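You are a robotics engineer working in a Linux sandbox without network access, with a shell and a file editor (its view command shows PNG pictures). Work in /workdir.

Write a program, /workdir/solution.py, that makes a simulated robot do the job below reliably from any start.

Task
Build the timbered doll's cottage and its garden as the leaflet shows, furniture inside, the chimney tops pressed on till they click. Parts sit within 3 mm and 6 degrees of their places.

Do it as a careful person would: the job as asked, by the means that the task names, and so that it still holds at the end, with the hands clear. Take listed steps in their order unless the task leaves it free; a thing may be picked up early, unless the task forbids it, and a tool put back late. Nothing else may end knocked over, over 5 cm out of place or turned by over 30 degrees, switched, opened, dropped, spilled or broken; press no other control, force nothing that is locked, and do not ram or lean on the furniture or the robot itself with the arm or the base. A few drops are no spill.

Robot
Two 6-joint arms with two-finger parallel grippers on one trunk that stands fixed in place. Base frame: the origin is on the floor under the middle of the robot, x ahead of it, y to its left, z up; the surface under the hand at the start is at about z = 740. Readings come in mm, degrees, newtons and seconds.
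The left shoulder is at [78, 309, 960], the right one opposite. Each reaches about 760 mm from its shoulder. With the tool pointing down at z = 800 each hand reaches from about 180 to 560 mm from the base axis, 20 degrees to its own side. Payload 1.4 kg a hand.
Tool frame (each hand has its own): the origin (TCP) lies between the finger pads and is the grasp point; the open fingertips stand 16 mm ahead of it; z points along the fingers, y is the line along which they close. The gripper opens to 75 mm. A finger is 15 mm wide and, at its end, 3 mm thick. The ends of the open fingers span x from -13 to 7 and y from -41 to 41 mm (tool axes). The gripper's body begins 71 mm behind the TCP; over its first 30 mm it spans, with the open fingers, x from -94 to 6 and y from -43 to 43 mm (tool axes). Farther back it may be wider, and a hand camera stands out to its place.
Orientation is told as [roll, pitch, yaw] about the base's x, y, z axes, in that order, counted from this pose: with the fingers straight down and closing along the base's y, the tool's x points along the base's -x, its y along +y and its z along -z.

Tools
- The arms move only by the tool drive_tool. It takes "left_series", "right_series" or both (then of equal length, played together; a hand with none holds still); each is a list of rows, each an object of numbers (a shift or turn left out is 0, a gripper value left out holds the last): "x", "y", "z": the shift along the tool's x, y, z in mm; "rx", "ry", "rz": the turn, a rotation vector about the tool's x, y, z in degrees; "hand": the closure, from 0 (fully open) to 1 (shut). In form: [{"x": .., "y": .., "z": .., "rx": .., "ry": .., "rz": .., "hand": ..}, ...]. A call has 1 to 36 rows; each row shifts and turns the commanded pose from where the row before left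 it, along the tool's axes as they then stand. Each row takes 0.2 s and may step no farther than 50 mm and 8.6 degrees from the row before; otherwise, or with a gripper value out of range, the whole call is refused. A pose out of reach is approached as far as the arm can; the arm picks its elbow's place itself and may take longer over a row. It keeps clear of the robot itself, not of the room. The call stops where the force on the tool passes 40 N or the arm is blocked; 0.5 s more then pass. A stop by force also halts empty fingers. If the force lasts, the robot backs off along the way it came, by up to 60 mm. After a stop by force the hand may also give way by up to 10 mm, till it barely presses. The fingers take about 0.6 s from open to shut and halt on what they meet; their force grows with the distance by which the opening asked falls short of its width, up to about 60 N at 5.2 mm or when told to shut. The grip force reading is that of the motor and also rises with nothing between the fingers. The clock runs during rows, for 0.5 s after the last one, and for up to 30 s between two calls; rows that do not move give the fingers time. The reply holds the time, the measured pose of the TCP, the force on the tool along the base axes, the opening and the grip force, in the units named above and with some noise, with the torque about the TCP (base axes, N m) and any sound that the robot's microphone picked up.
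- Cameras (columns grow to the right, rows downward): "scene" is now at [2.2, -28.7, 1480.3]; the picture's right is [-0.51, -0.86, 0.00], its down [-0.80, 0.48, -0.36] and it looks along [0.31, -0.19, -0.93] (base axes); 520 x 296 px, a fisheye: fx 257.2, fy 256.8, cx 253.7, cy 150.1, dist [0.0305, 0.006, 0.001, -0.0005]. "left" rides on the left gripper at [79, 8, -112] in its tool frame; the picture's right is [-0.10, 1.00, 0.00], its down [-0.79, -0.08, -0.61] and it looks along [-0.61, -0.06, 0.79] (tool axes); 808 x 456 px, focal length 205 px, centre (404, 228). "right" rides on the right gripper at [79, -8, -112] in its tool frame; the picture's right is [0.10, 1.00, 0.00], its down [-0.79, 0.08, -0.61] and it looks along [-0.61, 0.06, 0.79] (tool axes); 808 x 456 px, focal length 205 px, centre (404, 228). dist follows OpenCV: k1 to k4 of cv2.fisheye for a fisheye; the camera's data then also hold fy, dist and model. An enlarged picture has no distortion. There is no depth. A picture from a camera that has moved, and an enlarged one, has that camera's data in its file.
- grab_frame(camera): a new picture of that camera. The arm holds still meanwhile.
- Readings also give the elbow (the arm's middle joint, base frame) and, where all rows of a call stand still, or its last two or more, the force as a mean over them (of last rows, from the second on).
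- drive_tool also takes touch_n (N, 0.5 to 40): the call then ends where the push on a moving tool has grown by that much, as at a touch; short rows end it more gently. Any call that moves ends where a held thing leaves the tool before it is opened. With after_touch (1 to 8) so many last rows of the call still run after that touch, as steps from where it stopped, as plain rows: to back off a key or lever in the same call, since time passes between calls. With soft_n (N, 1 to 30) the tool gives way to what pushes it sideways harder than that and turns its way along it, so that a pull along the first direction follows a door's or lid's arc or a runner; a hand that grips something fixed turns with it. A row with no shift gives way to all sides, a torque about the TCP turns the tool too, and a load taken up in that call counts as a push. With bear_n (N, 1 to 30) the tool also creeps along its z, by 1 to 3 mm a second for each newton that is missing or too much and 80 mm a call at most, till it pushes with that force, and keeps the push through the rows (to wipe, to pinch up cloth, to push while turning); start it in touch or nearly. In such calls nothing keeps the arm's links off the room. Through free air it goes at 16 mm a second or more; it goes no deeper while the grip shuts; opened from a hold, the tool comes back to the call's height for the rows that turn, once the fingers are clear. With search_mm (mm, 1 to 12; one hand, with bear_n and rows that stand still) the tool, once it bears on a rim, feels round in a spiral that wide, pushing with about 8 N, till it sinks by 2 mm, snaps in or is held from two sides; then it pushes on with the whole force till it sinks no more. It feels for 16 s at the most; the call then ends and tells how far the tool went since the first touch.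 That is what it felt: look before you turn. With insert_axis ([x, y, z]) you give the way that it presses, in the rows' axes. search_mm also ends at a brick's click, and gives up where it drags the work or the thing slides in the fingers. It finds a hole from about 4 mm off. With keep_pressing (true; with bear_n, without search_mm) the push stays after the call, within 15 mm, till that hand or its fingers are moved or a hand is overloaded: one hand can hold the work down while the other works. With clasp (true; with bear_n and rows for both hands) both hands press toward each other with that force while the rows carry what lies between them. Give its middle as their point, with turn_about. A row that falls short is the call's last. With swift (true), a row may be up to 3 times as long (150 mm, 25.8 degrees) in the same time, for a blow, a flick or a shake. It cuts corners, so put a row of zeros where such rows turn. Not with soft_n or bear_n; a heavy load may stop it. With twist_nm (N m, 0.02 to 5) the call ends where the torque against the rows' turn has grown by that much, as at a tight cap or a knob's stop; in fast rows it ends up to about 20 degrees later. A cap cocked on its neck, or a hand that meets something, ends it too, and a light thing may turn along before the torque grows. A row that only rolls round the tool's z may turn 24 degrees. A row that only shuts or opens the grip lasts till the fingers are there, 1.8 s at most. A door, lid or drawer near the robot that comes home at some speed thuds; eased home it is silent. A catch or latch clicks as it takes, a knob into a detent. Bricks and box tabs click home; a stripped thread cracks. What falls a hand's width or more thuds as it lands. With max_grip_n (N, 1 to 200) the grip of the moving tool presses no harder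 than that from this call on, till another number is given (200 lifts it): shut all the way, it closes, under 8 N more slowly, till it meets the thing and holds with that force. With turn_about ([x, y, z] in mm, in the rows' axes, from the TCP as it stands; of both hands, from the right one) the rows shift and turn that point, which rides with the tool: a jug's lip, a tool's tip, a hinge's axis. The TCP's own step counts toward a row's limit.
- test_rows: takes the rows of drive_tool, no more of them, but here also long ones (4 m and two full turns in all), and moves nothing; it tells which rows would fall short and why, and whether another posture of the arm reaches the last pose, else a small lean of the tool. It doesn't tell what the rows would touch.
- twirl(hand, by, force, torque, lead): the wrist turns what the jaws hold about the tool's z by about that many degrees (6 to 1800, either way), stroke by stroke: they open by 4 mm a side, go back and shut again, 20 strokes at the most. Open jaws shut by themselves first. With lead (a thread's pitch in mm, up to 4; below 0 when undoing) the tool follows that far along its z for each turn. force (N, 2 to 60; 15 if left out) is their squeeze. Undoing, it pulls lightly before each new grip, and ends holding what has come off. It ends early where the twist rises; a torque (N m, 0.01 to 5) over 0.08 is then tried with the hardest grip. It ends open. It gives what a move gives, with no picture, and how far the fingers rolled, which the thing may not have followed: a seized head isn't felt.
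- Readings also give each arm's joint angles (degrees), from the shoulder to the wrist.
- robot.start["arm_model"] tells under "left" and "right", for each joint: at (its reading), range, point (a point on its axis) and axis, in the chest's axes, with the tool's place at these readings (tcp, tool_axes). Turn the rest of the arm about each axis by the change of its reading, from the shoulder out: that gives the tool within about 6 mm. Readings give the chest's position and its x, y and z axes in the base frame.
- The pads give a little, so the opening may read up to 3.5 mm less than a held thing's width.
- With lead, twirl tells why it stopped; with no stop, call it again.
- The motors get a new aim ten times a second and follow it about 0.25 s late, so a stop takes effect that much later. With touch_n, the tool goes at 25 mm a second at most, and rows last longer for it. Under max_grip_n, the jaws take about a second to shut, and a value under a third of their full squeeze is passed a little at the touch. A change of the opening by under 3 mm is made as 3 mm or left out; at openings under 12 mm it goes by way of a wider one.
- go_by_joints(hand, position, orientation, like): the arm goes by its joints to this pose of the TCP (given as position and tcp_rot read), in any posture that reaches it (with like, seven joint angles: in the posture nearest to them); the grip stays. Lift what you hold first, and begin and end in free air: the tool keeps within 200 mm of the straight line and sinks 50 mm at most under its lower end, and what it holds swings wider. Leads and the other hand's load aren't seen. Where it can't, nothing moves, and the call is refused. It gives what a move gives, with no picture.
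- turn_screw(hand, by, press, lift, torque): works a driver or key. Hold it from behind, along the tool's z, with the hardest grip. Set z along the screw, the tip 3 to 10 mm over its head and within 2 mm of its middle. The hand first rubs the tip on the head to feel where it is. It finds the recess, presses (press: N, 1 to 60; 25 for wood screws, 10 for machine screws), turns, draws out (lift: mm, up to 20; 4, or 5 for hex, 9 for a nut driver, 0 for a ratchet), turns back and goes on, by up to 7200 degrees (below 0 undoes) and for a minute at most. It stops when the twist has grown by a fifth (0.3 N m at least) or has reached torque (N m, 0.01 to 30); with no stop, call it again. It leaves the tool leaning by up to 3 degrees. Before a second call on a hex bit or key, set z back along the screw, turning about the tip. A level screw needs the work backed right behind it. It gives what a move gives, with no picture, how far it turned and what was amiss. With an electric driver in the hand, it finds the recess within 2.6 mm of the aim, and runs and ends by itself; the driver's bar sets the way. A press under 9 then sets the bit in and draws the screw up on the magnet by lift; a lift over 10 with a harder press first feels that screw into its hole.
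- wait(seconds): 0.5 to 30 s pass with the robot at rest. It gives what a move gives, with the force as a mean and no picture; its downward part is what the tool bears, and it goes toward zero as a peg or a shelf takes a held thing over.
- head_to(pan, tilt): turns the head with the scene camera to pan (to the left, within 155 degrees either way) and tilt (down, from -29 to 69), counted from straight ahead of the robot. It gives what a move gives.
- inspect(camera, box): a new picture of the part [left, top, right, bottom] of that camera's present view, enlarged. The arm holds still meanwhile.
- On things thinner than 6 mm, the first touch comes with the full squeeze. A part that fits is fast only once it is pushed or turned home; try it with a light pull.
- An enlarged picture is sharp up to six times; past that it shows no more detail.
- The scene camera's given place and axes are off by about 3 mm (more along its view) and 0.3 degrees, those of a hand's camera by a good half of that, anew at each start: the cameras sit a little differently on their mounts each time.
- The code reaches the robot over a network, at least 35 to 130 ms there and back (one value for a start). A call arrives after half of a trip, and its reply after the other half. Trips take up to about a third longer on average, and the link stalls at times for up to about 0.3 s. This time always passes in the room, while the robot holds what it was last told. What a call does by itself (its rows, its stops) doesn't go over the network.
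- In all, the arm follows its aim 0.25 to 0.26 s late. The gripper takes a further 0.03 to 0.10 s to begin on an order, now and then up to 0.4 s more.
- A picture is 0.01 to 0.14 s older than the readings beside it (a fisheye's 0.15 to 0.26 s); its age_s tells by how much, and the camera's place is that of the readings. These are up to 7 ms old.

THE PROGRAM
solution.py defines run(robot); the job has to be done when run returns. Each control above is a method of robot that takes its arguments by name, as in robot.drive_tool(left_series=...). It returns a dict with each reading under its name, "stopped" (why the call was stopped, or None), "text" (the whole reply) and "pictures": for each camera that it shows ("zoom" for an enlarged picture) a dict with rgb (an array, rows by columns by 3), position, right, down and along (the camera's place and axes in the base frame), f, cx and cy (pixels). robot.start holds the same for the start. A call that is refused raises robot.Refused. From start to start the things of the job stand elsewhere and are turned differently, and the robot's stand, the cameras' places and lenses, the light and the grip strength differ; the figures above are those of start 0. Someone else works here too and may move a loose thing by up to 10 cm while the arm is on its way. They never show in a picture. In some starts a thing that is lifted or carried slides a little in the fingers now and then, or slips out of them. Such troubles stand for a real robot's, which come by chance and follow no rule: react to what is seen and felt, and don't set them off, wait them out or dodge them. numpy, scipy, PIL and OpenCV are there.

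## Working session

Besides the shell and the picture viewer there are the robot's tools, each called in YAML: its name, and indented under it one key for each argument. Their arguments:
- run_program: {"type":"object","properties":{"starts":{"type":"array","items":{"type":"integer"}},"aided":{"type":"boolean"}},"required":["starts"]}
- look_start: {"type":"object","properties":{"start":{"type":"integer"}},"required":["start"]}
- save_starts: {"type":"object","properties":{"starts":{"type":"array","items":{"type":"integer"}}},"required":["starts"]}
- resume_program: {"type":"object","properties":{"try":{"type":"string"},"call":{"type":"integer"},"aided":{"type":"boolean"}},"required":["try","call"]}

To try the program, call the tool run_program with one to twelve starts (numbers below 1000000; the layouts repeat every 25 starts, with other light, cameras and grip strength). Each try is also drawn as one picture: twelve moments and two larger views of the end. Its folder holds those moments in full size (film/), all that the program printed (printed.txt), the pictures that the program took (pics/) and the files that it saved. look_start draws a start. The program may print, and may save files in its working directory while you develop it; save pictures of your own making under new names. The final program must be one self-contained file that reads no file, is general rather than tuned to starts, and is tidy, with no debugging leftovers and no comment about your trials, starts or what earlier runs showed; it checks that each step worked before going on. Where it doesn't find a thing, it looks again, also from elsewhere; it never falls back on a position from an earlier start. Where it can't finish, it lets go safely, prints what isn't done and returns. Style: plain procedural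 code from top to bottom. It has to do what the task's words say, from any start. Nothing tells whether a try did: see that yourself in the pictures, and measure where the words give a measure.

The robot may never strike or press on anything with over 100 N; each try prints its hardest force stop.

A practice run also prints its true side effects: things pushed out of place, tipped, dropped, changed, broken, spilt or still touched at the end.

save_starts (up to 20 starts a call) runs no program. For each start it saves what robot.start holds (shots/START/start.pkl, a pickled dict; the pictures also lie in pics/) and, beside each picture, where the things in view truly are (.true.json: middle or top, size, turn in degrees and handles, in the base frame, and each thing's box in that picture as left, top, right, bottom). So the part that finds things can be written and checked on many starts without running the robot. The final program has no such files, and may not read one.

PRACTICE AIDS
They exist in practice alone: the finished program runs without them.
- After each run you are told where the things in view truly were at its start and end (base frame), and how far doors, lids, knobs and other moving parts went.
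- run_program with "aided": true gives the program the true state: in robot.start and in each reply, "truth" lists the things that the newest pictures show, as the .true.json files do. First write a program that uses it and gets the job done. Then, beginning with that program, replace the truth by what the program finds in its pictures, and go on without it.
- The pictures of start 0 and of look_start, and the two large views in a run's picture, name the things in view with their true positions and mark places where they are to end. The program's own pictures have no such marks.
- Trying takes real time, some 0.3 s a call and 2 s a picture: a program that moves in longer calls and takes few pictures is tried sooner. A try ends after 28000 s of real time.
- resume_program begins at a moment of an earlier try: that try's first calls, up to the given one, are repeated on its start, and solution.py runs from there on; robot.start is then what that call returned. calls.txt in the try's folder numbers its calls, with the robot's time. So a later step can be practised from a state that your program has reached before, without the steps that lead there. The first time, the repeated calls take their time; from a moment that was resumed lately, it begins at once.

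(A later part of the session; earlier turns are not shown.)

```bash
cd /workdir && cat src/f_move.py src/d_arm.py
```

```text
# ---------------------------------------------------------------------------
# Moving
# ---------------------------------------------------------------------------

STIFFNESS = np.array([80, 80, 80, 20, 10, 10.0])  # of the joints, in newton metres per radian
SHOULDER_FRICTION = np.array([0, 0.7, 0, 0, 0, 0])  # degrees by which that joint trails its command
FULL_OPENING = 75.0
RUN_UP = 18.0  # the way that the joints need to settle into a steady descent


class Mishap(Exception):
    """A step did not go as planned and has to be thought over."""


def note_reply(job, reply):
    for hand, arm in job["arms"].items():
        note_joints(arm, read_joints(arm, reply))
        arm["width"], arm["force"] = reply[hand + "_gripper_width"], np.array(reply[hand + "_force"])
    job["reply"] = reply
    job["clicks"] += any(sound in reply["text"].lower() for sound in ("click", "snap"))


def is_astray(arm, mm, degrees):
    distance, angle = gap(arm["aim"], chain(arm, arm["q"])[0])
    return distance > mm or angle > degrees


def off_trunk(aim, width):
    """An aim, moved as little as need be to where the robot will let its hand go."""
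    if trunk_room(aim[None], np.array([width]))[0] >= 3:
        return aim
    moved = np.array([shifted(aim, distance * way) for distance in range(1, 26) for way in (X, Z)])
    return next(iter(moved[trunk_room(moved, np.full(len(moved), width)) >= 3]), aim)


def drive(job, hand, aims, still=1, opening=None, **options):
    """Takes the commanded pose through the aims, which are poses as the robot reckons them."""
    arm = job["arms"][hand]
    aims = [off_trunk(aim, arm["width"]) for aim in aims]
    rows = rows_through(arm["aim"], aims) + [{"x": 0.0} for _ in range(still)]
    if opening is not None:
        rows[0]["hand"] = float(np.clip(1 - opening / FULL_OPENING, 0, 1))
    arm["aim"] = aims[-1] if aims else arm["aim"]
    for first in range(0, len(rows), 36):
        note_reply(job, job["robot"].drive_tool(**{hand + "_series": rows[first:first + 36]}, **options))
        DEBUG_call(job, hand, len(rows))
        if job["reply"]["stopped"]:
            arm["aim"], arm["bias"] = chain(arm, arm["q"])[0], np.zeros(6)
            raise Mishap(f"the {hand} arm was stopped: {job['reply']['stopped']}")
        if "out of reach" in job["reply"]["text"] and (first + 36 < len(rows) or is_astray(arm, 9, 3)):
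            arm["aim"], arm["bias"] = chain(arm, arm["q"])[0], np.zeros(6)
            raise Mishap(f"the {hand} arm fell short of its aim")


def set_opening(job, hand, opening, **options):
    drive(job, hand, [], opening=opening, **options)


def eased(arm, a, b, pace):
    """Aims from the angles a to b that start and end gently, at most pace millimetres apart."""
    count = int(1.5 * max(np.linalg.norm((b - a) * LEVERS) / pace, np.abs(b - a).max() / 8)) + 1
    return [chain(arm, a + (b - a) * (3 - 2 * s) * s * s)[0] for s in np.arange(1, count + 1) / count]


def room_around(job, hand):
    arm = job["arms"][hand]
    return arm_clearance(arm, surroundings(job, hand), arm["q"], arm["width"], TRAVEL_ROOM, load_of(arm))


def get_clear(job, hand):
    """Draws a hand that is close among things back or up, whichever way gives it the most room."""
    arm, around, tool = job["arms"][hand], surroundings(job, hand), tool_of(job["arms"][hand])
    ways = [Z, -tool[:3, 2], unit(1.01 * Z - tool[:3, 2]), *unit(job["dice"].normal(0, 1, (12, 3)) + Z - tool[:3, 2])]
    steps = [joints_for(arm, shifted(tool, 35 * way)) - joints_for(arm, tool) for way in ways]
    steps += [np.array([0, -4.0, 0, 0, 0, 0]), 45 * unit((arm["park"] - arm["q"]) * LEVERS) / LEVERS]

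    def room_along(step):
        rooms = np.array([arm_clearance(arm, around, arm["q"] + share * step, arm["width"], 20, load_of(arm))
                          for share in (0.1, 0.25, 0.5, 0.75, 1)])
        beyond = np.maximum(arm["range"][:, 0] + 2 - arm["q"] - step, arm["q"] + step + 2 - arm["range"][:, 1]).max() > 0
        return rooms.sum() + 8 * np.minimum(rooms - 1, 0).sum() - 1000 * beyond

    drive(job, hand, eased(arm, arm["q"], arm["q"] + max(steps, key=room_along) - SHOULDER_FRICTION, 14))


def travel(job, hand, goal, opening=None):
    """Takes the arm to the angles goal through free air."""
    arm = job["arms"][hand]
    if np.abs(goal - arm["q"]).max() < 2 and opening is None:
        return
    path = plan_path(job, hand, goal)
    if path is None and room_around(job, hand) < TRAVEL_ROOM:
        get_clear(job, hand)
        path = plan_path(job, hand, goal)
    if path is None:
        raise Mishap(f"no clear way for the {hand} arm")
    path = [solve_joints(arm, arm["aim"])[0]] + path
    drive(job, hand, [T for a, b in zip(path, path[1:]) for T in eased(arm, a, b, 45 if arm["held"] else 70)], opening=opening)
    # The commanded pose is never told, and drifts from what the rows add up to: the readings draw it back.
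    arm["aim"] = nudged(arm["aim"], 0.25 * twist_between(arm["aim"], chain(arm, arm["q"])[0]))
    arm["bias"] = np.zeros(6)


def park(job, hand):
    travel(job, hand, job["arms"][hand]["park"])


def make_room(job, hand, tool):
    """Parks the other arm, unless it is well out of the way of a hand that goes to tool."""
    arm, around = job["arms"][hand], obstacles(arm_bodies(job["arms"][other_hand(hand)]))
    goal = joints_for(arm, tool)
    passed = [goal - [0, 12, 0, 0, 0, 0]] + [goal + share * (arm["q"] - goal) for share in (0, 0.2, 0.4, 0.6)]
    if any(arm_clearance(arm, around, q, FULL_OPENING, 50, load_of(arm)) < 40 for q in passed):
        park(job, other_hand(hand))


def aim_for(arm, tool, force=(0, 0, 0), heading=1):
    """The aim that holds the tool at a true pose and pushes with force, given how the arm has lately trailed.

    The heading is 1 if the shoulder sinks on the way there and -1 if it rises.
    """
    aim = nudged(chain(arm, joints_for(arm, tool) + heading * SHOULDER_FRICTION)[0], arm["bias"])
    if not np.any(force):
        return aim
    q = solve_joints(arm, aim)[0]
    _, P, A = chain(arm, q)
    torque = np.cross(A, aim[:3, 3] - P) @ force / 1000
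    return chain(arm, q + np.degrees(torque / STIFFNESS))[0]


def aims_through(arm, tools):
    shoulder = np.r_[arm["q"][1], [joints_for(arm, T)[1] for T in tools]]
    headings = np.clip(np.diff(shoulder) / 0.15, -1, 1)
    return [aim_for(arm, T, heading=heading) for T, heading in zip(tools, headings)]


def glide(job, hand, tools, **options):
    """Moves the tool through true poses."""
    drive(job, hand, aims_through(job["arms"][hand], tools), **options)


def line(a, b, step):
    """Poses from a to b, about step millimetres apart."""
    twist = twist_between(a, b)
    count = int(np.linalg.norm(twist[:3]) / step + np.degrees(np.linalg.norm(twist[3:])) / 6) + 1
    return [nudged(a, twist * (k + 1) / count) for k in range(count)]


def approach(job, hand, start, tool, gain=0.6):
    """Goes to start and on to tool at an even pace; learns from how far it ends from there, and returns that twist."""
    arm = job["arms"][hand]
    glide(job, hand, line(tool_of(arm), start, 10) + line(start, tool, 4.6))
    error = twist_between(tool_of(arm), tool)
    arm["bias"] = np.clip(arm["bias"] + gain * np.clip(error, -6, 6), *np.outer((-1, 1), [20] * 3 + [0.1] * 3))
    return error


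def arrive(job, hand, tool, opening=None):
    """Takes the hand through free air to a true pose, coming down on it from above."""
    make_room(job, hand, tool)
    travel(job, hand, joints_for(job["arms"][hand], tool) - [0, 3, 0, 0, 0, 0], opening)
    approach(job, hand, shifted(tool, RUN_UP * Z), tool, 0.9)


def relax(job, hand):
    """Takes the strain off an arm by commanding the pose that it is in."""
    arm = job["arms"][hand]
    drive(job, hand, [chain(arm, arm["q"])[0]], still=0)


# ---------------------------------------------------------------------------
# Arms: kinematics, and learning how the true hand differs from its readings
# ---------------------------------------------------------------------------

HANDS = ("left", "right")
JOINTS = [0, 1, 3, 4, 5, 6]
STRAIGHT_ELBOW = 38.0  # nearer to straight, the arm no longer follows its commands well
# Unknowns of an arm: shift and tilt of its foot, and per joint its offset, sag and backlash,
# and the shift and turn of its camera on the mount.
FOOT, OFFSET, SAG, BACKLASH, MOUNT = (slice(k, k + 6) for k in range(0, 30, 6))
ARM_DOUBT = np.r_[[12.0] * 3, [0.012] * 3, [2.0] * 6, 0.01, 0.15, 0.15, 0.5, 0.5, 0.01,
                  0.12, 0.04, 0.04, 0.04, 0.1, 0.1, [1.7] * 3, [0.003] * 3]
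MODEL_NOISE = spread(0.3, 0.07)


def read_pose(reply, hand):
    R = Rotation.from_euler("xyz", reply[hand + "_tcp_rot"], degrees=True).as_matrix()
    return pose(reply[hand + "_position"], R @ DOWN)


def make_arm(start, hand):
    model = start["arm_model"][hand]
    chest = np.array([0.0, 0.0, np.round(start["chest position"][2])])
    u, _, vt = np.linalg.svd(np.array(model["tool_axes"]).T)
    arm = {"hand": hand, "at": np.array(model["at"])[JOINTS], "range": np.array(model["range"])[JOINTS],
           "points": np.array(model["point"])[JOINTS] + chest, "axes": unit(np.array(model["axis"])[JOINTS]),
           "tool": pose(model["tcp"] + chest, u @ vt)}
    arm.update(q=arm["at"].copy(), aim=arm["tool"], lean=np.zeros(6), kit=np.eye(4), held=None,
               width=start[hand + "_gripper_width"], errors=np.zeros(30), doubt=np.diag(ARM_DOUBT ** 2),
               mount=inverse(arm["tool"]) @ camera_pose(start["pictures"][hand]), bias=np.zeros(6), looked=np.zeros(6),
               lens=dict(make_view(start["pictures"][hand], None, []), image=None))
    square = np.array([0, 0, 90, 90, 90, 0.0])
    arm["tool"], arm["points"], arm["axes"] = chain(arm, square)
    arm["at"] = square
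    return arm


def chain(arm, q):
    """The tool's pose and the joints' points and axes at the angles q, as the robot reckons them."""
    R, t = np.eye(3), np.zeros(3)
    points, axes = np.zeros((6, 3)), np.zeros((6, 3))
    for i, angle in enumerate(np.radians(q - arm["at"])):
        points[i], axes[i] = R @ arm["points"][i] + t, R @ arm["axes"][i]
        R = R @ rodrigues(arm["axes"][i] * angle)
        t = points[i] - R @ arm["points"][i]
    return pose(t, R) @ arm["tool"], points, axes


def reckoned(arm, q):
    """The tool's poses at many sets of angles, as the robot reckons them."""
    T = np.eye(4)
    for point, axis, angles in zip(arm["points"], arm["axes"], np.radians(q - arm["at"]).T):
        joint = np.tile(np.eye(4), (len(q), 1, 1))
        joint[:, :3, :3] = Rotation.from_rotvec(np.outer(angles, axis)).as_matrix()
        T = T @ pose(point) @ joint @ pose(-point)
    return T @ arm["tool"]


def jacobian(point, points, axes):
    """The twist at a point per degree of each joint."""
    return np.radians(np.vstack([np.cross(axes, point - points).T, axes.T]))


def solve_joints(arm, T):
    """Joint angles for reckoned tool poses, elbow up, and how far the poses lie out of reach."""
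    P, A = arm["points"], arm["axes"]
    whole = T @ inverse(arm["tool"])
    R = whole[..., :3, :3]
    wrist = R @ [P[5, 0], P[5, 1], P[4, 2]] + whole[..., :3, 3] - P[0]
    azimuth = np.arctan2(wrist[..., 1], wrist[..., 0])
    c, s = np.cos(azimuth)[..., None], np.sin(azimuth)[..., None]
    radial, across = c * R[..., 0, :] + s * R[..., 1, :], c * R[..., 1, :] - s * R[..., 0, :]
    pitch, swing = np.arctan2(radial[..., 2], R[..., 2, 2]), -np.arcsin(np.clip(across[..., 2], -1, 1))
    roll = np.arctan2(across[..., 0], across[..., 1])
    drop = P[3, 2] - P[4, 2]
    out = np.hypot(wrist[..., 0], wrist[..., 1]) + P[0, 0] + drop * np.sin(pitch) - P[1, 0]
    up = wrist[..., 2] + P[0, 2] + drop * np.cos(pitch) - P[1, 2]
    upper, fore = np.linalg.norm(P[2] - P[1]), np.linalg.norm(P[3] - P[2])
    span = np.hypot(out, up)
    bend = np.arccos(np.clip((span ** 2 - upper ** 2 - fore ** 2) / (2 * upper * fore), -1, 1))
    shoulder = np.arctan2(out, up) - np.arctan2(fore * np.sin(bend), upper + fore * np.cos(bend))
    elbow = bend - np.arctan2(P[3, 0] - P[2, 0], P[3, 2] - P[2, 2])
    change = [azimuth * A[0, 2], shoulder, elbow, pitch - shoulder - elbow, swing * A[4, 0], roll * A[5, 2]]
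    return arm["at"] + np.degrees(np.stack(change, -1)), span - upper - fore


def foot_of(arm, errors):
    return arm["kit"] @ turned(pose(errors[FOOT][:3]), rodrigues(errors[FOOT][3:]), arm["points"][0])


def true_chain(arm, q, lean, errors=None):
    """The tool's true pose in the kit's frame, with the joints' points, axes and loads."""
    errors = arm["errors"] if errors is None else errors
    T, P, A = chain(arm, q)
    weights = ((1, 12, P[1:3].mean(0)), (2, 10, P[2:4].mean(0)), (3, 6, P[4]), (5, 8, P[5] + 40 * T[:3, 2]))
    load = sum(newtons / 1000 * (np.cross(centre - P, -Z) * A).sum(1) * (np.arange(6) <= link)
               for link, newtons, centre in weights)
    T, P, A = chain(arm, q + errors[OFFSET] + errors[SAG] * load - errors[BACKLASH] * lean)
    foot = foot_of(arm, errors)
    return foot @ T, apply(foot, P), A @ foot[:3, :3].T, load


def mount_of(arm, errors=None):
    return nudged(arm["mount"], (arm["errors"] if errors is None else errors)[MOUNT])


def camera_model(arm, q, errors):
    """The hand camera's true pose, and its derivative by the arm's unknowns."""
    T, P, A, load = true_chain(arm, q, arm["lean"], errors)
    camera = T @ mount_of(arm, errors)
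    J = jacobian(camera[:3, 3], P, A)
    K, R, O = arm["kit"][:3, :3], T[:3, :3], np.zeros((3, 3))
    foot = np.block([[K, np.cross(K.T, camera[:3, 3] - P[0]).T], [O, K]])
    return camera, np.hstack([foot, J, J * load, -J * arm["lean"], np.block([[R, O], [O, R]])])


def learn_arm(arm, camera, cov, trusted):
    """A Kalman step: the camera was seen to be there. A surprise from a trusted view shakes the belief in the foot."""
    q, errors = arm["q"], arm["errors"]
    expected, H = camera_model(arm, q, errors)
    miss = twist_between(expected, camera)
    if trusted and miss @ np.linalg.solve(H @ arm["doubt"] @ H.T + cov, miss) > 25:
        arm["doubt"][:3, :3] += np.outer(miss[:3], miss[:3])
    for _ in range(3):
        expected, H = camera_model(arm, q, errors)
        gain = arm["doubt"] @ H.T @ np.linalg.inv(H @ arm["doubt"] @ H.T + cov)
        errors = arm["errors"] + gain @ (twist_between(expected, camera) + H @ (errors - arm["errors"]))
    arm["errors"], arm["doubt"] = errors, arm["doubt"] - gain @ H @ arm["doubt"]


def rough_joints(arm, goals):
    """The readings at which the tool is near true poses, and a cost that is infinite out of reach."""
    q, beyond = solve_joints(arm, inverse(foot_of(arm, arm["errors"])) @ goals)
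    q = q - arm["errors"][OFFSET]
    room = np.minimum(q - arm["range"][:, 0], arm["range"][:, 1] - q)
    room[..., 2] = np.minimum(room[..., 2], q[..., 2] - STRAIGHT_ELBOW)
    room[..., 4] -= 4
    cost = (np.clip(1 - (room - 6) / 16, 0, None) ** 2).sum(-1)
    return q, np.where((room.min(-1) > 6) & (beyond < 0), cost, np.inf)


def joints_for(arm, goal):
    """The readings at which the tool truly is at goal."""
    q = rough_joints(arm, goal)[0]
    return q - arm["errors"][SAG] * true_chain(arm, q, np.zeros(6))[3]


def tool_of(arm):
    return true_chain(arm, arm["q"], arm["lean"])[0]


def note_joints(arm, q):
    arm["lean"] = np.clip(arm["lean"] + np.where(np.abs(q - arm["q"]) > 0.04, q - arm["q"], 0) / 0.15, -1, 1)
    arm["q"] = q


def read_joints(arm, reply):
    """The joint angles that best agree with all readings of a reply."""
    q = np.array(reply[arm["hand"] + "_joint angles"])[JOINTS]
    T, P, A = chain(arm, q)
    weight = np.r_[[1 / 0.12] * 3, [1 / 0.0012] * 3]
    J = np.vstack([jacobian(T[:3, 3], P, A) * weight[:, None], np.eye(6) / 0.05])
    miss = np.r_[twist_between(T, read_pose(reply, arm["hand"])) * weight, np.zeros(6)]
    return q + np.linalg.lstsq(J, miss, rcond=None)[0]


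def rows_through(start, poses):
    """Rows of drive_tool that take the commanded pose from start through the poses."""
    rows = []
    for goal in poses:
        distance, angle = gap(start, goal)
        count = int(max(distance / 48, angle / 8.4)) + 1
        twist = twist_between(start, goal) / count
        for _ in range(count):
            local = np.r_[twist[:3] @ start[:3, :3], np.degrees(twist[3:] @ start[:3, :3])]
            rows.append(dict(zip(("x", "y", "z", "rx", "ry", "rz"), local.tolist())))
            start = nudged(start, twist)
    return rows
```

```bash
cd /workdir && cat dev/debug.py; ls runs/044_start15 | tr '\n' ' '; grep -n "" runs/044_start6/log.txt | awk '/SAVED gable/{n++} n>=2' | head -70 | cut -c1-170
```

```text
# executed inside lib's namespace
STATE={'calls':0,'job':None,'log':None,'t0':time.time(),'pics':True}
class Counting:
    def __init__(s,r): s.r=r;s.start=r.start;s.Refused=r.Refused
    def __getattr__(s,n):
        f=getattr(s.r,n)
        def g(*a,**k):
            STATE['calls']+=1;return f(*a,**k)
        return g
def DEBUG(*a):
    if STATE['log'] is None: print(*a);return
    print('%4d'%STATE['calls'],*a,file=STATE['log'],flush=True)
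def DEBUG_call(job,hand,n):
    r=job['reply'];a=job['arms'][hand]
    extra=[l for l in r['text'].split('\n') if not l.startswith(('stops so far','clock','left_','right_','chest','head','left joints','right joints'))]
    if extra or r['stopped']: DEBUG('   REPLY',hand,r['stopped'],extra)
    if STATE['log']: print(STATE['calls'],r['clock'],hand,n,tool_of(a)[:3,3],'q',a['q'],'dq',solve_joints(a,a['aim'])[0]-a['q'],'lag',twist_between(chain(a,a['q'])[0],a['aim'])[:3],'F',a['force'],'w',a['width'],file=STATE['moves'],flush=True)
def _shapes():
    d={'K'+k:v['shape'] for k,v in KINDS.items()}
    for nm,L in (('F',[f for f,_ in FIXED]),('FM',FINGER_MASKS),('FS',FINGER_SHAPES),('L',LINK_MASKS),('P',[PALM_MASK,TRUNK,TRUNK_MASK])):
        d.update({nm+str(i):f for i,f in enumerate(L)})
    return d
_make_view=make_view
def make_view(picture,T,masks): return dict(_make_view(picture,T,masks),call=STATE['calls'])
def DEBUG_view(views,bodies,part,tag):
    if not STATE['pics'] or STATE['log'] is None: return
    views=views if isinstance(views,list) else [views];names={id(f):n for n,f in _shapes().items()}
    os.makedirs('dbg',exist_ok=True)
    pickle.dump({'views':[{k:([(names[id(f)],T) for f,T in v] if k=='masks' else v) for k,v in w.items() if k not in('image','evidence','level')} for w in views],'bodies':[(names[id(f)],T) for f,T in bodies],'kind':part['kind'],'T':part['T'],'tag':tag,'first':STATE.get('first',0)},
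       open('dbg/%04d_%s_%s.pkl'%(STATE['calls'],part['kind'].replace(' ',''),tag),'wb'))
def picture_files(run):
    calls=[int(l.split()[0]) for l in open(run+'/calls.txt') if 'inspect' in l or 'grab_frame' in l]
    fs=sorted((f for f in glob.glob(run+'/pics/*.png') if not os.path.basename(f).startswith('000')),key=lambda f:int(os.path.basename(f).split('_')[0]))
    return dict(zip(calls[::-1],fs[::-1]))
def load_case(path):
    c=pickle.load(open(path,'rb'));S=_shapes();run=os.path.dirname(os.path.dirname(os.path.abspath(path)))
    c['bodies']=[(S[n],T) for n,T in c['bodies']]
    for v in c['views']:
        v['masks']=[(S[n],T) for n,T in v.get('masks',[])]
        v['image']=cv2.GaussianBlur(cv2.imread(picture_files(run)[v['call']])[...,::-1].astype(np.float32),(0,0),.7)
    return c
def case_picture(c,T=None,scale=1,full=False):
    B=c['bodies']+[(KINDS[c['kind']]['shape'],c['T'] if T is None else T)]
    return [overlay(v,B,None if full else [len(B)-1],scale=scale) for v in c['views']]
def DEBUG_save(job,tag):
    if STATE['log'] is None: return
    DEBUG('SAVED',tag,'clock %.0f real %.0f cpu %.0f'%(job['reply']['clock'],time.time()-STATE['t0'],time.process_time()))
    pickle.dump({k:v for k,v in job.items() if k not in('robot','ground','overview')},open('job%d.pkl'%STATE['calls'],'wb'))
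    if STATE.get('stop')==tag: raise SystemExit
def DEBUG_leg(job,part,L):
    tl=lambda T:np.degrees(np.arccos(-T[2,2]))
    if L is None: DEBUG(part['kind'],'NO LEG');return
    n=L.get('then',L)
    DEBUG(part['kind'],L['to'],('%s w%.1f tilt %.0f lean %.0f total %.1f at %s then %s'%(L['hand'],L['width'],tl(L['tool']),L['lean'],L['total'],part['T'][:3,3].round(),n['to']) if L['to']=='take' else ''),
      ('tilt %.0f lean %.0f cost %.1f sunk %s'%(tl(n['tool']),n['lean'],n['cost'],n.get('sunk')) if n['to']!='hand' else ''))
    if L['to']!='take': DEBUG_save(job,'held')
def dev_run(robot,resume=None,stop=None,body=None):
    STATE.update(log=open('log.txt','w'),moves=open('moves.txt','w'),stop=stop,t0=time.time());robot=Counting(robot)
    try:
        if resume and robot.start['clock']>1:
            cands=[]
            for run,call in resume:
                f=glob.glob('/workdir/runs/%s*/job%d.pkl'%(run,call))[0];job=pickle.load(open(f,'rb'));cands.append((abs(job['reply']['clock']-robot.start['clock']),f,call,job))
            _,f,call,job=min(cands,key=lambda c:c[0])
            for part in job['parts']: part.setdefault('tried',[]);part.setdefault('examined',False);part.setdefault('doubted',False)
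            STATE['calls']=call;job['robot']=robot;DEBUG('resumed',f)
        else:
            job=new_job(robot);get_bearings(job)
        (body or build)(job)
        builtins.print('left:',[p['kind'] for p in job['parts'] if not p['done']])
    except SystemExit: pass
    DEBUG('END cpu %.0f real %.0f'%(time.process_time(),time.time()-STATE['t0']))

def DEBUG_trace(e):
    import traceback
    if not isinstance(e,Mishap): DEBUG('TRACE',traceback.format_exc())
def DEBUG_look(hand,view,T,sure):
    d=twist_between(view['T'],T)
    if STATE['log']: print(STATE['calls'],'LOOK',hand,'f %.0f found %.2f'%(view['f'],view['found']),d[:3],np.degrees(d[3:]),'sd',np.sqrt(np.diag(sure))[:3],file=STATE['moves'],flush=True)
import builtins
def print(*a,**k):
    if STATE['log'] is not None and 'file' not in k: return builtins.print('%4d'%STATE['calls'],'PRINT',*a,file=STATE['log'],flush=True)
    builtins.print(*a,**k)
calls.txt dbg film film.png job122.pkl job162.pkl job178.pkl job207.pkl job2085.pkl job2104.pkl job236.pkl job249.pkl job277.pkl job288.pkl job320.pkl job332.pkl job363.pkl job373.pkl job3742.pkl job3765.pkl job3785.pkl job3823.pkl job3868.pkl job3889.pkl job3933.pkl job3948.pkl job395.pkl job3980.pkl job3993.pkl job4019.pkl job405.pkl job46.pkl job467.pkl job477.pkl job511.pkl job530.pkl job567.pkl job585.pkl job616.pkl job664.pkl job675.pkl job699.pkl job710.pkl job734.pkl job75.pkl job753.pkl job780.pkl job811.pkl job827.pkl job851.pkl job871.pkl job93.pkl log.txt moves.txt pics printed.txt solution.py 384: 596 SAVED gable clock 1110 real 887 cpu 202
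385: 603        39214 q 1.80 shown 1.50 found 0.88 [  43.52 -316.02    0.02] [0. 0. 1.] 90
386: 603        36822 q 1.71 shown 1.40 found 0.69 [  43.28 -316.04    0.58] [0. 0. 1.] -90
387: 603        39214 q 1.80 shown 1.50 found 0.88 [  43.52 -316.02    0.02] [0. 0. 1.] 90
388: 603        36815 q 1.71 shown 1.39 found 0.69 [  43.27 -316.05    0.6 ] [0. 0. 1.] -90
389: 603        39188 q 1.80 shown 1.50 found 0.87 [  43.29 -316.04    0.59] [-0.  0.  1.] 90
390: 603    examined roof 2 (np.float64(1.0395088676838464), np.float64(0.3443291425319779))
391: 603 roof take right w8.0 tilt 10 lean 0 total 9.6 at [  44. -316.    0.] then table tilt 10 lean 0 cost 0.1 sunk None
392: 608    last look 0.80 [ 0.62  0.16 -0.28] [-0.14 -0.12  0.07]
393: 610    close_on [-0.4  -0.21  0.59] [ 0.04 -0.13  0.06]
394: 611    grip 7.1 8.0 57.9
395: 612 roof table  tilt 11 lean 0 cost 0.0 sunk None
396: 612 SAVED held clock 1141 real 907 cpu 209
397: 616    held 0.69 ['0.91'] [0.99 3.04 1.93] [ 0.63 -0.25  0.02] sd [0.07 0.13 0.19]
398: 628        30720 q 1.39 shown 1.34 found 0.88 [-138.69 -514.53   -9.06] [-0. -0.  1.] 154
399: 628        29438 q 1.34 shown 1.34 found 0.71 [-138.69 -514.52   -9.06] [0. 0. 1.] -26
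400: 628        30721 q 1.39 shown 1.34 found 0.88 [-138.69 -514.53   -9.06] [-0. -0.  1.] 154
401: 628        29438 q 1.34 shown 1.34 found 0.71 [-138.69 -514.52   -9.06] [0. 0. 1.] -26
402: 628        30557 q 1.39 shown 1.33 found 0.89 [-138.83 -514.45   -8.59] [-0. -0.  1.] 154
403: 628    examined roof 2 (np.float64(1.3641602562563664), np.float64(0.23573964405694167))
404: 628 roof take right w8.0 tilt 40 lean 0 total 2.9 at [-139. -515.   -9.] then goal tilt 40 lean 0 cost 1.2 sunk 6
405: 633    last look 0.73 [-0.76  0.79  0.54] [-0.13  0.19 -0.02]
406: 635    close_on [-1.91 -1.17  0.19] [ 0.2   0.38 -0.33]
407: 636    close_on [ 0.32 -1.1   0.6 ] [ 0.11 -0.16 -0.18]
408: 637    grip 7.1 8.0 57.6
409: 638 roof goal  tilt 41 lean 0 cost 1.3 sunk 6
410: 638 SAVED held clock 1184 real 934 cpu 214
411: 646    held 0.60 ['0.80', '0.93'] [-0.82  4.67 -0.8 ] [ 0.02 -0.01  0.16] sd [0.15 0.18 0.22]
412: 646    bearer 0.61 [-0.49  0.76  0.57] [-0.64 -0.02 -0.07]
413: 647    hover 1.65 1.09
414: 648    hover 1.02 -0.53
415: 649    hover 0.69 0.01
416: 651    held 0.65 ['0.79', '0.95'] [ 0.62 -2.45 -0.21] [-0.03  0.23 -0.17] sd [0.15 0.16 0.2 ]
417: 651    bearer 0.44 [-1.21  2.27  0.01] [-0.86 -0.5  -0.24]
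418: 651    aligned 4.04 1.22
419: 652    hover 3.98 -3.31
420: 653    hover 1.08 -0.80
421: 654    hover 0.59 0.41
422: 656    held 0.61 ['0.81', '0.95'] [ 0.54 -0.04  0.7 ] [-0.03 -0.1   0.02] sd [0.15 0.18 0.22]
423: 656    bearer 0.53 [-1.8   2.34 -0.52] [-0.92 -0.57 -0.25]
424: 656    aligned 1.31 1.65
425: 657    hover 0.72 -2.20
426: 658    hover 0.59 0.09
427: 660    held 0.61 ['0.81', '0.94'] [-0.02 -0.01 -0.28] [-0.05  0.07 -0.08] sd [0.15 0.17 0.21]
428: 660    bearer 0.44 [-1.36  2.42 -0.68] [-0.84 -0.5  -0.21]
429: 660    aligned 0.62 0.16
430: 661    lowered to 6 errors 1.69 1.80 [ 2.1 -0.5  4.3]
431: 663    held 0.60 ['0.82', '0.93'] [-0.03  0.54  0.47] [0.27 0.3  0.13] sd [0.15 0.17 0.22]
432: 663    bearer 0.38 [-1.38  2.36 -0.69] [-0.85 -0.45 -0.29]
433: 663    entered 1.87 2.43
434: 664    hover 1.79 -2.42
435: 665    hover 0.48 2.16
436: 667    held 0.59 ['0.82', '0.95'] [ 0.15 -0.38 -0.25] [-0.2  -0.28 -0.09] sd [0.15 0.18 0.21]
437: 667    bearer 0.63 [-1.69  2.75 -1.23] [-0.83 -0.63 -0.21]
438: 667    aligned 1.04 2.78
439: 668    lowered to 6 errors 1.62 2.98 [-1.9 -1.6  2.1]
440: 670    held 0.59 ['0.83', '0.94'] [-0.23 -0.02  0.1 ] [ 0.18  0.36 -0.02] sd [0.15 0.17 0.21]
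441: 670    bearer 0.36 [-1.67  2.78 -1.19] [-0.88 -0.61 -0.21]
442: 670    entered 1.45 2.98
443: 671    hover 0.88 -1.49
444: 672    hover 1.11 3.99
445: 673    hover 0.94 0.13
446: 674    hover 0.57 0.36
447: 676    held 0.61 ['0.83', '0.94'] [-0.08  0.07 -0.05] [-0.11 -0.38  0.12] sd [0.15 0.18 0.22]
448: 676    bearer 0.43 [-1.54  2.79 -1.28] [-0.81 -0.58 -0.21]
449: 676    aligned 0.31 0.96
450: 677    lowered to 6 errors 0.77 3.72 [-3.3 -2.   2.3]
451: 679    held 0.62 ['0.84', '0.94'] [0.28 0.14 0.18] [ 0.07  0.18 -0.1 ] sd [0.15 0.17 0.22]
452: 679    bearer 0.34 [-1.66  2.7  -1.23] [-0.85 -0.57 -0.24]
453: 679    entered 1.19 3.62
```

```bash
cd /workdir && cat src/b_kit.py
```

```text
# ---------------------------------------------------------------------------
# The kit. Its frame lies on the mat under the middle of the cottage, x to the
# back, y to the left. A part's frame lies in the middle of its underside.
# ---------------------------------------------------------------------------

GRASS, PINE, STONE, OAK = (103, 130, 60), (178, 142, 92), (172, 161, 137), (91, 64, 43)
MAT, EARTH, BRASS, PLASTER = (139, 116, 92), (113, 92, 68), (155, 108, 32), (262, 248, 214)
BEAM, RED, GLASS, BRICK = (98, 71, 48), (180, 87, 65), (110, 130, 140), (183, 105, 75)
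SLATE, TILE, PINK, CLAY = (119, 119, 122), (188, 102, 74), (216, 151, 151), (203, 121, 79)
LEAF, BARK, CASK, BLUE = (90, 123, 67), (84, 58, 39), (150, 104, 64), (80, 96, 124)
WHITE, CAP, SOOT, STEEL = (225, 210, 184), (163, 150, 127), (58, 50, 42), (85, 85, 82)
TABLE, HOLLOW = (215, 203, 180), (110, 65, 42)
MASK = (-1, -1, -1)  # the colour of what pictures are not asked about

TABLE_Z, LAWN_Z, POST_Z = -9.0, 13.6, 71.6
LOFT_Z = POST_Z + 5
ROOF_Z = 71.6
STUB_Z = ROOF_Z + 69.4
CAP_Z = STUB_Z + 24
MAT_BOX = (-254.0, 65.7, -389.6, 389.6)
TABLE_FRONT = -290.0


def lathe(profile, colour):
    """A turned shape from pairs of radius and height. Where its cones meet, they show an edge only in outline."""
    cones = [cone(0, 0, a[0], b[0], a[1], b[1], colour) for a, b in zip(profile, profile[1:])]
    for lower, upper, (_, z) in zip(cones, cones[1:], profile[1:]):
        joints = [[edge for edge in piece["edges"] if edge[0][2] == edge[1][2] == z] for piece in (lower, upper)]
        for piece in (lower, upper):
            piece["edges"] = [edge for edge in piece["edges"] if not edge[0][2] == edge[1][2] == z]
        for a, b, *sides, _ in joints[0]:
            twin = min(joints[1], key=lambda edge: np.linalg.norm(edge[0] + edge[1] - a - b))
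            lower["edges"].append((a, b, *(min(pair, key=lambda side: abs(side[2])) for pair in (sides, twin[2:4])), True))
    return cones


def prism(outline, x0, x1, colour):
    return solid([(x, y, z) for x in (x0, x1) for y, z in outline], colour)


def painted(y0, y1, z0, z1, colour):
    return block(-2.1, 2.1, y0, y1, z0, z1, colour)


def foot(dx, dy, inset, height, colour):
    """The bevelled lower end of a part."""
    return solid([(a * (dx / 2 - less), b * (dy / 2 - less), z) for a in (-1, 1) for b in (-1, 1)
                  for less, z in ((inset, 0), (0, height))], colour)


def wall_solids(length, studs=(), sill=True):
    end = length / 2 - 3.5
    return ([box(0, 0, 4, length, 2, 57.6, PLASTER), foot(4, length, 1, 2, PLASTER), painted(-end, end, 52, 56, BEAM)]
            + [painted(-end, end, z, z + 4, BEAM) for z in (2, 16) if sill]
            + [painted(y - 1.9, y + 1.9, 6, 52, BEAM) for y in studs])


def gable_solids():
    return [prism([(-41, 8), (41, 8), (0, 49)], -2, 2, PLASTER), box(0, 0, 4, 60, 1, 8, PLASTER), foot(4, 60, 0.6, 1, PLASTER),
            painted(-14, 14, 30.8, 34, BEAM), painted(-37, 37, 8, 11.4, BEAM)]


def fence_solids():
    outline = [(-2.05, 10), (2.05, 10), (-2.05, 25.8), (2.05, 25.8), (0, 28.8)]
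    return ([box(0, 0, 4, 62, 1, 10, WHITE), foot(4, 62, 0.6, 1, WHITE), box(0, 0, 3, 60, 18.8, 21.3, WHITE)]
            + [prism([(7.03 * k + y, z) for y, z in outline], -2, 2, WHITE) for k in range(-4, 5)])


def loft_solids():
    solids = [box(0, 0, 96, 156, 0, 5, PINE), box(0, 0, 40, 5, 5, 29, PLASTER)] + frame(0, 33, 22, 38, 3, 3, 5, 8, BLUE)
    for y in (-70, 70):
        solids += [box(0, y + s * 3.95, 61.2, 3.1, 5, 13, OAK) for s in (-1, 1)]
        solids += [solid([(s * x, y + dy, z) for dy in (-5.5, 5.5)
                          for x, z in ((30.6, 5), (45, 5), (45, 7.5), (39.5, 13), (30.6, 13))], OAK) for s in (-1, 1)]
    return solids


def roof_solids():
    slabs = [solid([(s * x, y, z) for y in (-82, 82) for x, z in ((57.4, 2.4), (55, 0), (0, 59.6), (0, 54.8))], SLATE)
             for s in (-1, 1)]
    peg = [(a * w, b * w - 48, z) for a in (-1, 1) for b in (-1, 1) for w, z in ((5, 69.4), (5, 76), (3.8, 78))]
    return slabs + [box(0, 0, 8, 163.2, 55.6, 68, TILE), box(0, -48, 20, 22, 49.6, 69.4, BRICK), solid(peg, PINE)]


def chimney_solids():
    pegs = [cone(0, y, 2.5, r, z0, z1, PINE, 12) for y in (-10, 10) for r, z0, z1 in ((2.5, 24, 29.4), (1.5, 29.4, 31))]
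    return [box(0, 0, 20, 22, 0, 20, BRICK), box(0, 0, 22, 34, 20, 24, CAP)] + pegs


def post_solids():
    solids = []
    for sx in (-1, 1):
        for sy in (-1, 1):
            pieces = ((-2.5, 6, -2.5, 6), (-6, -2.5, 2.5, 6), (2.5, 6, -6, -2.5), (-6, -2.5, -6, -2.5))
            solids += [block(sx * (40 + a), sx * (40 + b), sy * (70 + c), sy * (70 + d), LAWN_Z, POST_Z, OAK)
                       for a, b, c, d in pieces]
            solids.append(disc(sx * 40, sy * 70, 2, POST_Z, POST_Z + 4, BRASS, 12))
        solids += [box(x, sx * 20, dx, dy, LAWN_Z, POST_Z, OAK)
                   for x, dx, dy in ((-44.25, 3.5, 12), (-40, 5, 5), (-35.75, 3.5, 12))]
    return solids


def garden_solids():
    z = LAWN_Z
    return ([box(-28, 0, 170, 250, 0, z - 0.1, GRASS), box(0, 0, 80, 140, z - 0.1, z, PINE),
             block(-112, -44, -11, 11, z - 0.1, z, STONE)]
            + frame(15, 28, 20, 44, 3, 3, z, z + 4, OAK) + frame(0, -41, 38, 18, 3, 3, z, z + 4, STONE)
            + [wall for y in (-52.1, 52.1) for wall in frame(-100, y, 4.6, 63.5, 3.7, 4.25, z, z + 7.9, STONE)]
            + ring(-36, -103, 10.9, 14.2, z, z + 4, STONE) + ring(-28, 106.2, 3.9, 8.4, z, z + 11.6, EARTH))


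def holder_solids(x, y, length, height):
    end = length / 2 + 7
    return ([box(x + s * 5.3, y, 5.8, 2 * end, 0, height, PINE) for s in (-1, 1)]
            + [box(x, y + s * (end - 3), 4.8, 6, 0, height, PINE) for s in (-1, 1)])


def kind(solids, faces, turns=(0, 180)):
    """A kind of part. Faces are what the pads may take: the axis they close along and a box.

    Turns are those about z that leave it the same; a turned part has none listed.
    """
    size = np.ptp(np.concatenate([s["points"] for s in solids]), axis=0).max()
    form = shape(solids, np.clip(size / 35, 0.6, 1.5))
    volumes = [ConvexHull(s["points"]).volume for s in solids]
    return {"shape": form, "skin": skin(solids, max(2.5, size / 25)), "size": size, "turns": turns,
            "centre": (form["points"].min(0) + form["points"].max(0)) / 2,
            "middle": np.average([s["points"].mean(0) for s in solids], 0, volumes),
            "faces": [(axis, np.reshape(b, (3, 2))) for axis, b in faces]}


def wall_kind(solids, length):
    return kind(solids, [(axis, (-2, 2, -length / 2, length / 2, 0, 57.6)) for axis in (0, 2)])


KINDS = {
    "stair": kind([block(-9, 9, 6 * k - 21, 21, 7 * k, 7 * k + 7, PINE) for k in range(7)],
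                  [(0, (-9, 9, -21, 21, 0, 49)), (1, (-9, 9, 15, 21, 42, 49)), (1, (-9, 9, -21, 21, 0, 7)),
                   (2, (-9, 9, 15, 21, 0, 49))], (0,)),
    "fireplace": kind([box(0, 0, 36, 16, 0, 22.5, BRICK), box(0, 0, 36.4, 16.4, 22.5, 26.3, OAK),
                       box(0, 0, 24, 16, 26.3, 46, BRICK), box(0, 0, 20, 16.2, 3.7, 19, SOOT)],
                      [(1, (-12, 12, -8, 8, 0, 46)), (0, (-12, 12, -8, 8, 26.3, 46)), (0, (-18, 18, -8, 8, 0, 26.3)),
                       (2, (-12, 12, -8, 8, 0, 46))]),
    "side wall": wall_kind(wall_solids(74, (-12, 12)), 74),
    "long wall": wall_kind(wall_solids(134, (-48, -24, 0, 24, 48)), 134),
    "door": wall_kind(wall_solids(34, sill=False) + [painted(-11, 11, 0, 46.1, RED)], 34),
    "window": wall_kind(wall_solids(44) + [painted(-8.4, 8.4, 26.6, 43, GLASS)], 44),
    "loft": kind(loft_solids(), [(1, (-20, 20, -2.5, 2.5, 5, 29)), (0, (-20, 20, -2.5, 2.5, 5, 29)),
                                 (2, (-48, 48, -60, 60, 0, 5))], (0,)),
    "cot": kind([block(-10, 10, -18, 15.6, 0, 8, OAK), block(-10, 10, 15.6, 18, 0, 17, OAK),
                 block(-6.8, 6.8, 7.4, 14.7, 8, 11.5, WHITE), block(-9.4, 9.4, -17.3, 6, 8, 11.7, PINK)],
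                [(0, (-10, 10, -18, 18, 0, 10)), (1, (-10, 10, -18, 18, 0, 8)), (1, (-10, 10, 15.6, 18, 10, 17)),
                 (2, (-9, 9, -17, 6, 0, 11.7))], (0,)),
    "gable": kind(gable_solids(), [(0, (-2, 2, -41, 41, 0, 49)), (1, (-2, 2, -30, 30, 0, 8)), (2, (-2, 2, -3, 3, 0, 49))]),
    "roof": kind(roof_solids(), [(0, (-4, 4, -37, 81, 56, 68)), (1, (-5, 5, -53, -43, 69.4, 76)),
                                 (1, (-10, 10, -59, -37, 52, 69.4)), (0, (-10, 10, -59, -37, 52, 69.4))], (0,)),
    "chimney": kind(chimney_solids(), [(0, (-11, 11, -17, 17, 10, 24)), (1, (-11, 11, -17, 17, 10, 24)),
                                       (0, (-10, 10, -11, 11, 0, 20)), (1, (-10, 10, -11, 11, 0, 20)),
                                       (2, (-10, 10, -6, 6, 0, 24))]),
    "pot": kind(lathe([(6, 0), (6, 2), (5.5, 3), (5.25, 12), (6, 13), (6, 15)], CLAY)
                + [disc(0, 0, 4, 15, 15.1, SOOT), disc(0, 0, 3.05, -0.05, 0, HOLLOW)],
                [(0, (-6, 6, -1, 1, 0, 15)), (2, (-6, 6, -6, 6, 0, 15))], ()),
    "barrel": kind(lathe([(9.3, 0), (10.6, 8.7), (10.6, 16.3), (9.3, 25)], CASK),
                   [(0, (-10.6, 10.6, -1, 1, 5, 20)), (2, (-9, 9, -9, 9, 0, 25))], ()),
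    "tree": kind(lathe([(1.9, 0), (3.5, 2.5), (3.5, 36.5)], BARK)
                 + lathe([(5, 36.5), (13.1, 41.5), (16.1, 53), (13.2, 64.5), (4.9, 70.6)], LEAF),
                 [(0, (-3.5, 3.5, -1, 1, 3, 36)), (0, (-16.1, 16.1, -1, 1, 48, 58))], ()),
    "fence": kind(fence_solids(), [(0, (-2, 2, -31, 31, 0, 27)), (1, (-2, 2, -31, 31, 1, 10)), (2, (-2, 2, -29, 29, 0, 28.8))]),
}

# The leaflet's steps in order: the kind of part, its place, and how deep it is sunk into what takes it.
STEPS = [
    ("stair", flat_pose(15, 28, LAWN_Z), 4), ("fireplace", flat_pose(0, -41, LAWN_Z), 4),
    ("long wall", flat_pose(40, 0, LAWN_Z), 58),
    ("side wall", flat_pose(0, -70, LAWN_Z, 90), 58), ("side wall", flat_pose(0, 70, LAWN_Z, 90), 58),
    ("door", flat_pose(-40, 0, LAWN_Z), 58),
    ("window", flat_pose(-40, -45, LAWN_Z), 58), ("window", flat_pose(-40, 45, LAWN_Z), 58),
    ("loft", flat_pose(0, 0, POST_Z), 4),
    ("cot", flat_pose(0, 33, LOFT_Z), 3),
    ("gable", flat_pose(0, 70, LOFT_Z, 90), 8), ("gable", flat_pose(0, -70, LOFT_Z, 90), 8),
    ("roof", flat_pose(0, 0, ROOF_Z), 6),
    ("chimney", flat_pose(0, -48, STUB_Z), 8.6),
    ("pot", flat_pose(0, -38, CAP_Z), 7), ("pot", flat_pose(0, -58, CAP_Z), 7),
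    ("barrel", flat_pose(-36, -103, LAWN_Z), 4), ("tree", flat_pose(-28, 106.2, LAWN_Z), 11.6),
    ("fence", flat_pose(-100, 52.1, LAWN_Z), 8), ("fence", flat_pose(-100, -52.1, LAWN_Z), 8),
]
BEARERS = {"cot": "loft", "gable": "loft", "roof": "loft", "chimney": "roof", "pot": "chimney"}

# The holders that are fixed to the mat: what they are made for, their place, the slot's length and depth.
HOLDERS = [("long wall", 33.6, 232, 134, 13), ("side wall", -70.4, 200, 74, 13), ("side wall", -18.4, 200, 74, 13),
           ("door", -18.4, 320, 34, 13), ("window", -70.4, 320, 44, 13), ("window", -122.4, 182, 44, 13),
           ("gable", -126.4, -215, 60, 7.8), ("gable", -74.4, -215, 60, 7.8),
           ("fence", -156.4, 55, 62, 9.8), ("fence", -156.4, -55, 62, 9.8)]

FIXED = ([(shape(solids), np.eye(4)) for solids in
          [garden_solids(), post_solids(), [block(*MAT_BOX, TABLE_Z, 0, MAT)],
           [box(-216.5, 45, 20, 20, 0, 14, PINE), disc(-216.5, 45, 4, 14, 14.1, OAK)]]
          + [holder_solids(*holder[1:]) for holder in HOLDERS]])


# ---------------------------------------------------------------------------
# The robot's own shape
# ---------------------------------------------------------------------------

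# Sections of a finger: z, its rear edge and its thickness. The front edge is straight.
FINGER = [(16, -5, 1.9), (8, -13, 3.2), (-4, -23.5, 5.2), (-16, -33.5, 8.5), (-30, -47.5, 14.5),
          (-42, -62, 19.5), (-52, -90, 23.5), (-62, -94, 23.5)]
FINGER_FRONT = 6.3
FINGERTIPS = np.array([(x, y, 16) for x in (-5, FINGER_FRONT) for y in (-1.9, 1.9)])


def finger_solids(side, colour, grow=0.0):
    sections = [[(x, side * y, z + grow) for x in (rear - grow, FINGER_FRONT + grow) for y in (-grow, thick + grow)]
                for z, rear, thick in FINGER]
    return [solid(a + b, colour) for a, b in zip(sections, sections[1:])] + [
        block(-94, FINGER_FRONT, 0, side * 24, -70, -62, colour)]


PALM = [block(-96, 7, -44, 44, -84, -61, MASK), disc(-44, 0, 31, -175, -84, MASK, 12),
        block(-96, -72, -16, 16, -105, -84, MASK), block(-15, 75, -14, 14, -126, -114, MASK),
        block(70, 102, -23, 23, -135, -102, MASK)]
LINKS = [block(-42, 42, -45, 45, 85, 309, MASK), block(-55, 55, -45, 45, -45, 292, MASK),
         block(-88, 35, -42, 42, -38, 106, MASK)]
WRIST = np.array([-44, 0, -166.3])

FINGER_SHAPES = [shape(finger_solids(side, STEEL)[:-1]) for side in (-1, 1)]
FINGER_MASKS = [shape(finger_solids(side, MASK, 0.7), 50) for side in (-1, 1)]
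PALM_MASK, LINK_MASKS = shape(PALM, 50), [shape([link], 50) for link in LINKS]
FINGER_SKIN = np.r_[skin(finger_solids(1, MASK)[:3], 2.5), skin(finger_solids(1, MASK)[3:], 7)]
PALM_SKIN, LINK_SKINS = skin(PALM, 16), [skin([link], 40) for link in LINKS]
HAND_CORNERS = np.array([[x, side * y, z, 1] for side in (-1, 1) for x, y, z in
                         ((6, 4, 16), (-5, 4, 16), (-94, 40, -58), (100, 22, -104), (-44, 45, -200))])
# What the robot keeps clear of itself: the hulls of the fingers, the palm, and the camera with some room.
FINGER_HULL = skin([solid(np.concatenate([piece["points"] for piece in finger_solids(1, MASK)]), MASK)], 9) + 0.01 * Y
HAND_HULL = np.r_[FINGER_HULL, FINGER_HULL * [1, -1, 1], skin(PALM[:-1] + [block(62, 110, -31, 31, -143, -94, MASK)], 18)]
HULL_OPENS = np.outer(np.sign(HAND_HULL[:, 1]) * (np.arange(len(HAND_HULL)) < 2 * len(FINGER_HULL)), Y / 2)
FINGER_SWEEP = np.concatenate([skin(finger_solids(1, MASK)[k:k + 2], spacing) for k, spacing in ((0, 3.5), (2, 7), (4, 11))])
FINGER_SWEEP[:, 1] += np.where(FINGER_SWEEP[:, 1] > 0.5, 3, 0.1)
FINGER_SWEEP = np.r_[FINGER_SWEEP, FINGER_SWEEP * [1, -1, 1]]
PALM_SWEEP = np.r_[PALM_SKIN, skin(PALM, 40) - 35 * Z]
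HAND_OUTLINE = np.array([(x, side * y, z) for side in (-1, 1) for z in (16, 10, 4, -3, -10, -18, -27, -38, -50, -62)
                         for x in np.linspace(np.interp(z, *np.array(FINGER)[::-1, :2].T), FINGER_FRONT, 3)
                         for y in (0.1, 6 + np.interp(z, *np.array(FINGER)[::-1, ::2].T))]
                        + [(x, y, z) for x, z in ((-96, -84), (-75, -175), (7, -84), (102, -102), (102, -135), (60, -114)) for y in (-20, 20)])

# Where the arms must not go: the table, the leaning leaflet behind the mat, and the room's right side.
# Parts may lie before the leaflet's ends, so only a hand that takes them may go there.
EASEL = [solid([(x, y, z) for y in (-half, half) for x, z in ((front, TABLE_Z), (240, 270), (400, 270), (400, TABLE_Z))], MASK)
         for half, front in ((170, 78), (290, 145), (290, 78))]
LEAFLET, AROUND_LEAFLET = shape(EASEL[:2], 999), shape(EASEL[2:], 999)
ROOM = shape([block(TABLE_FRONT, 900, -900, 900, -200, TABLE_Z, MASK), block(-900, 900, -900, -665, -200, 900, MASK)] + EASEL[:2], 999)
# The robot's platform, the mast of its head and the feet of its arms, in the base frame.
TRUNK, TRUNK_MASK = (shape([block(-300, 160 + more, -420, 420, 785, 856 + more, MASK), block(-300, 130, -420, 420, 500, 785, MASK),
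                            block(-300, 40, -70, 70, 842, 1600, MASK)] + [disc(60, y, 48, 842, 985, MASK, 12) for y in (-300, 300)], 999)
                     for more in (0, 12))
```

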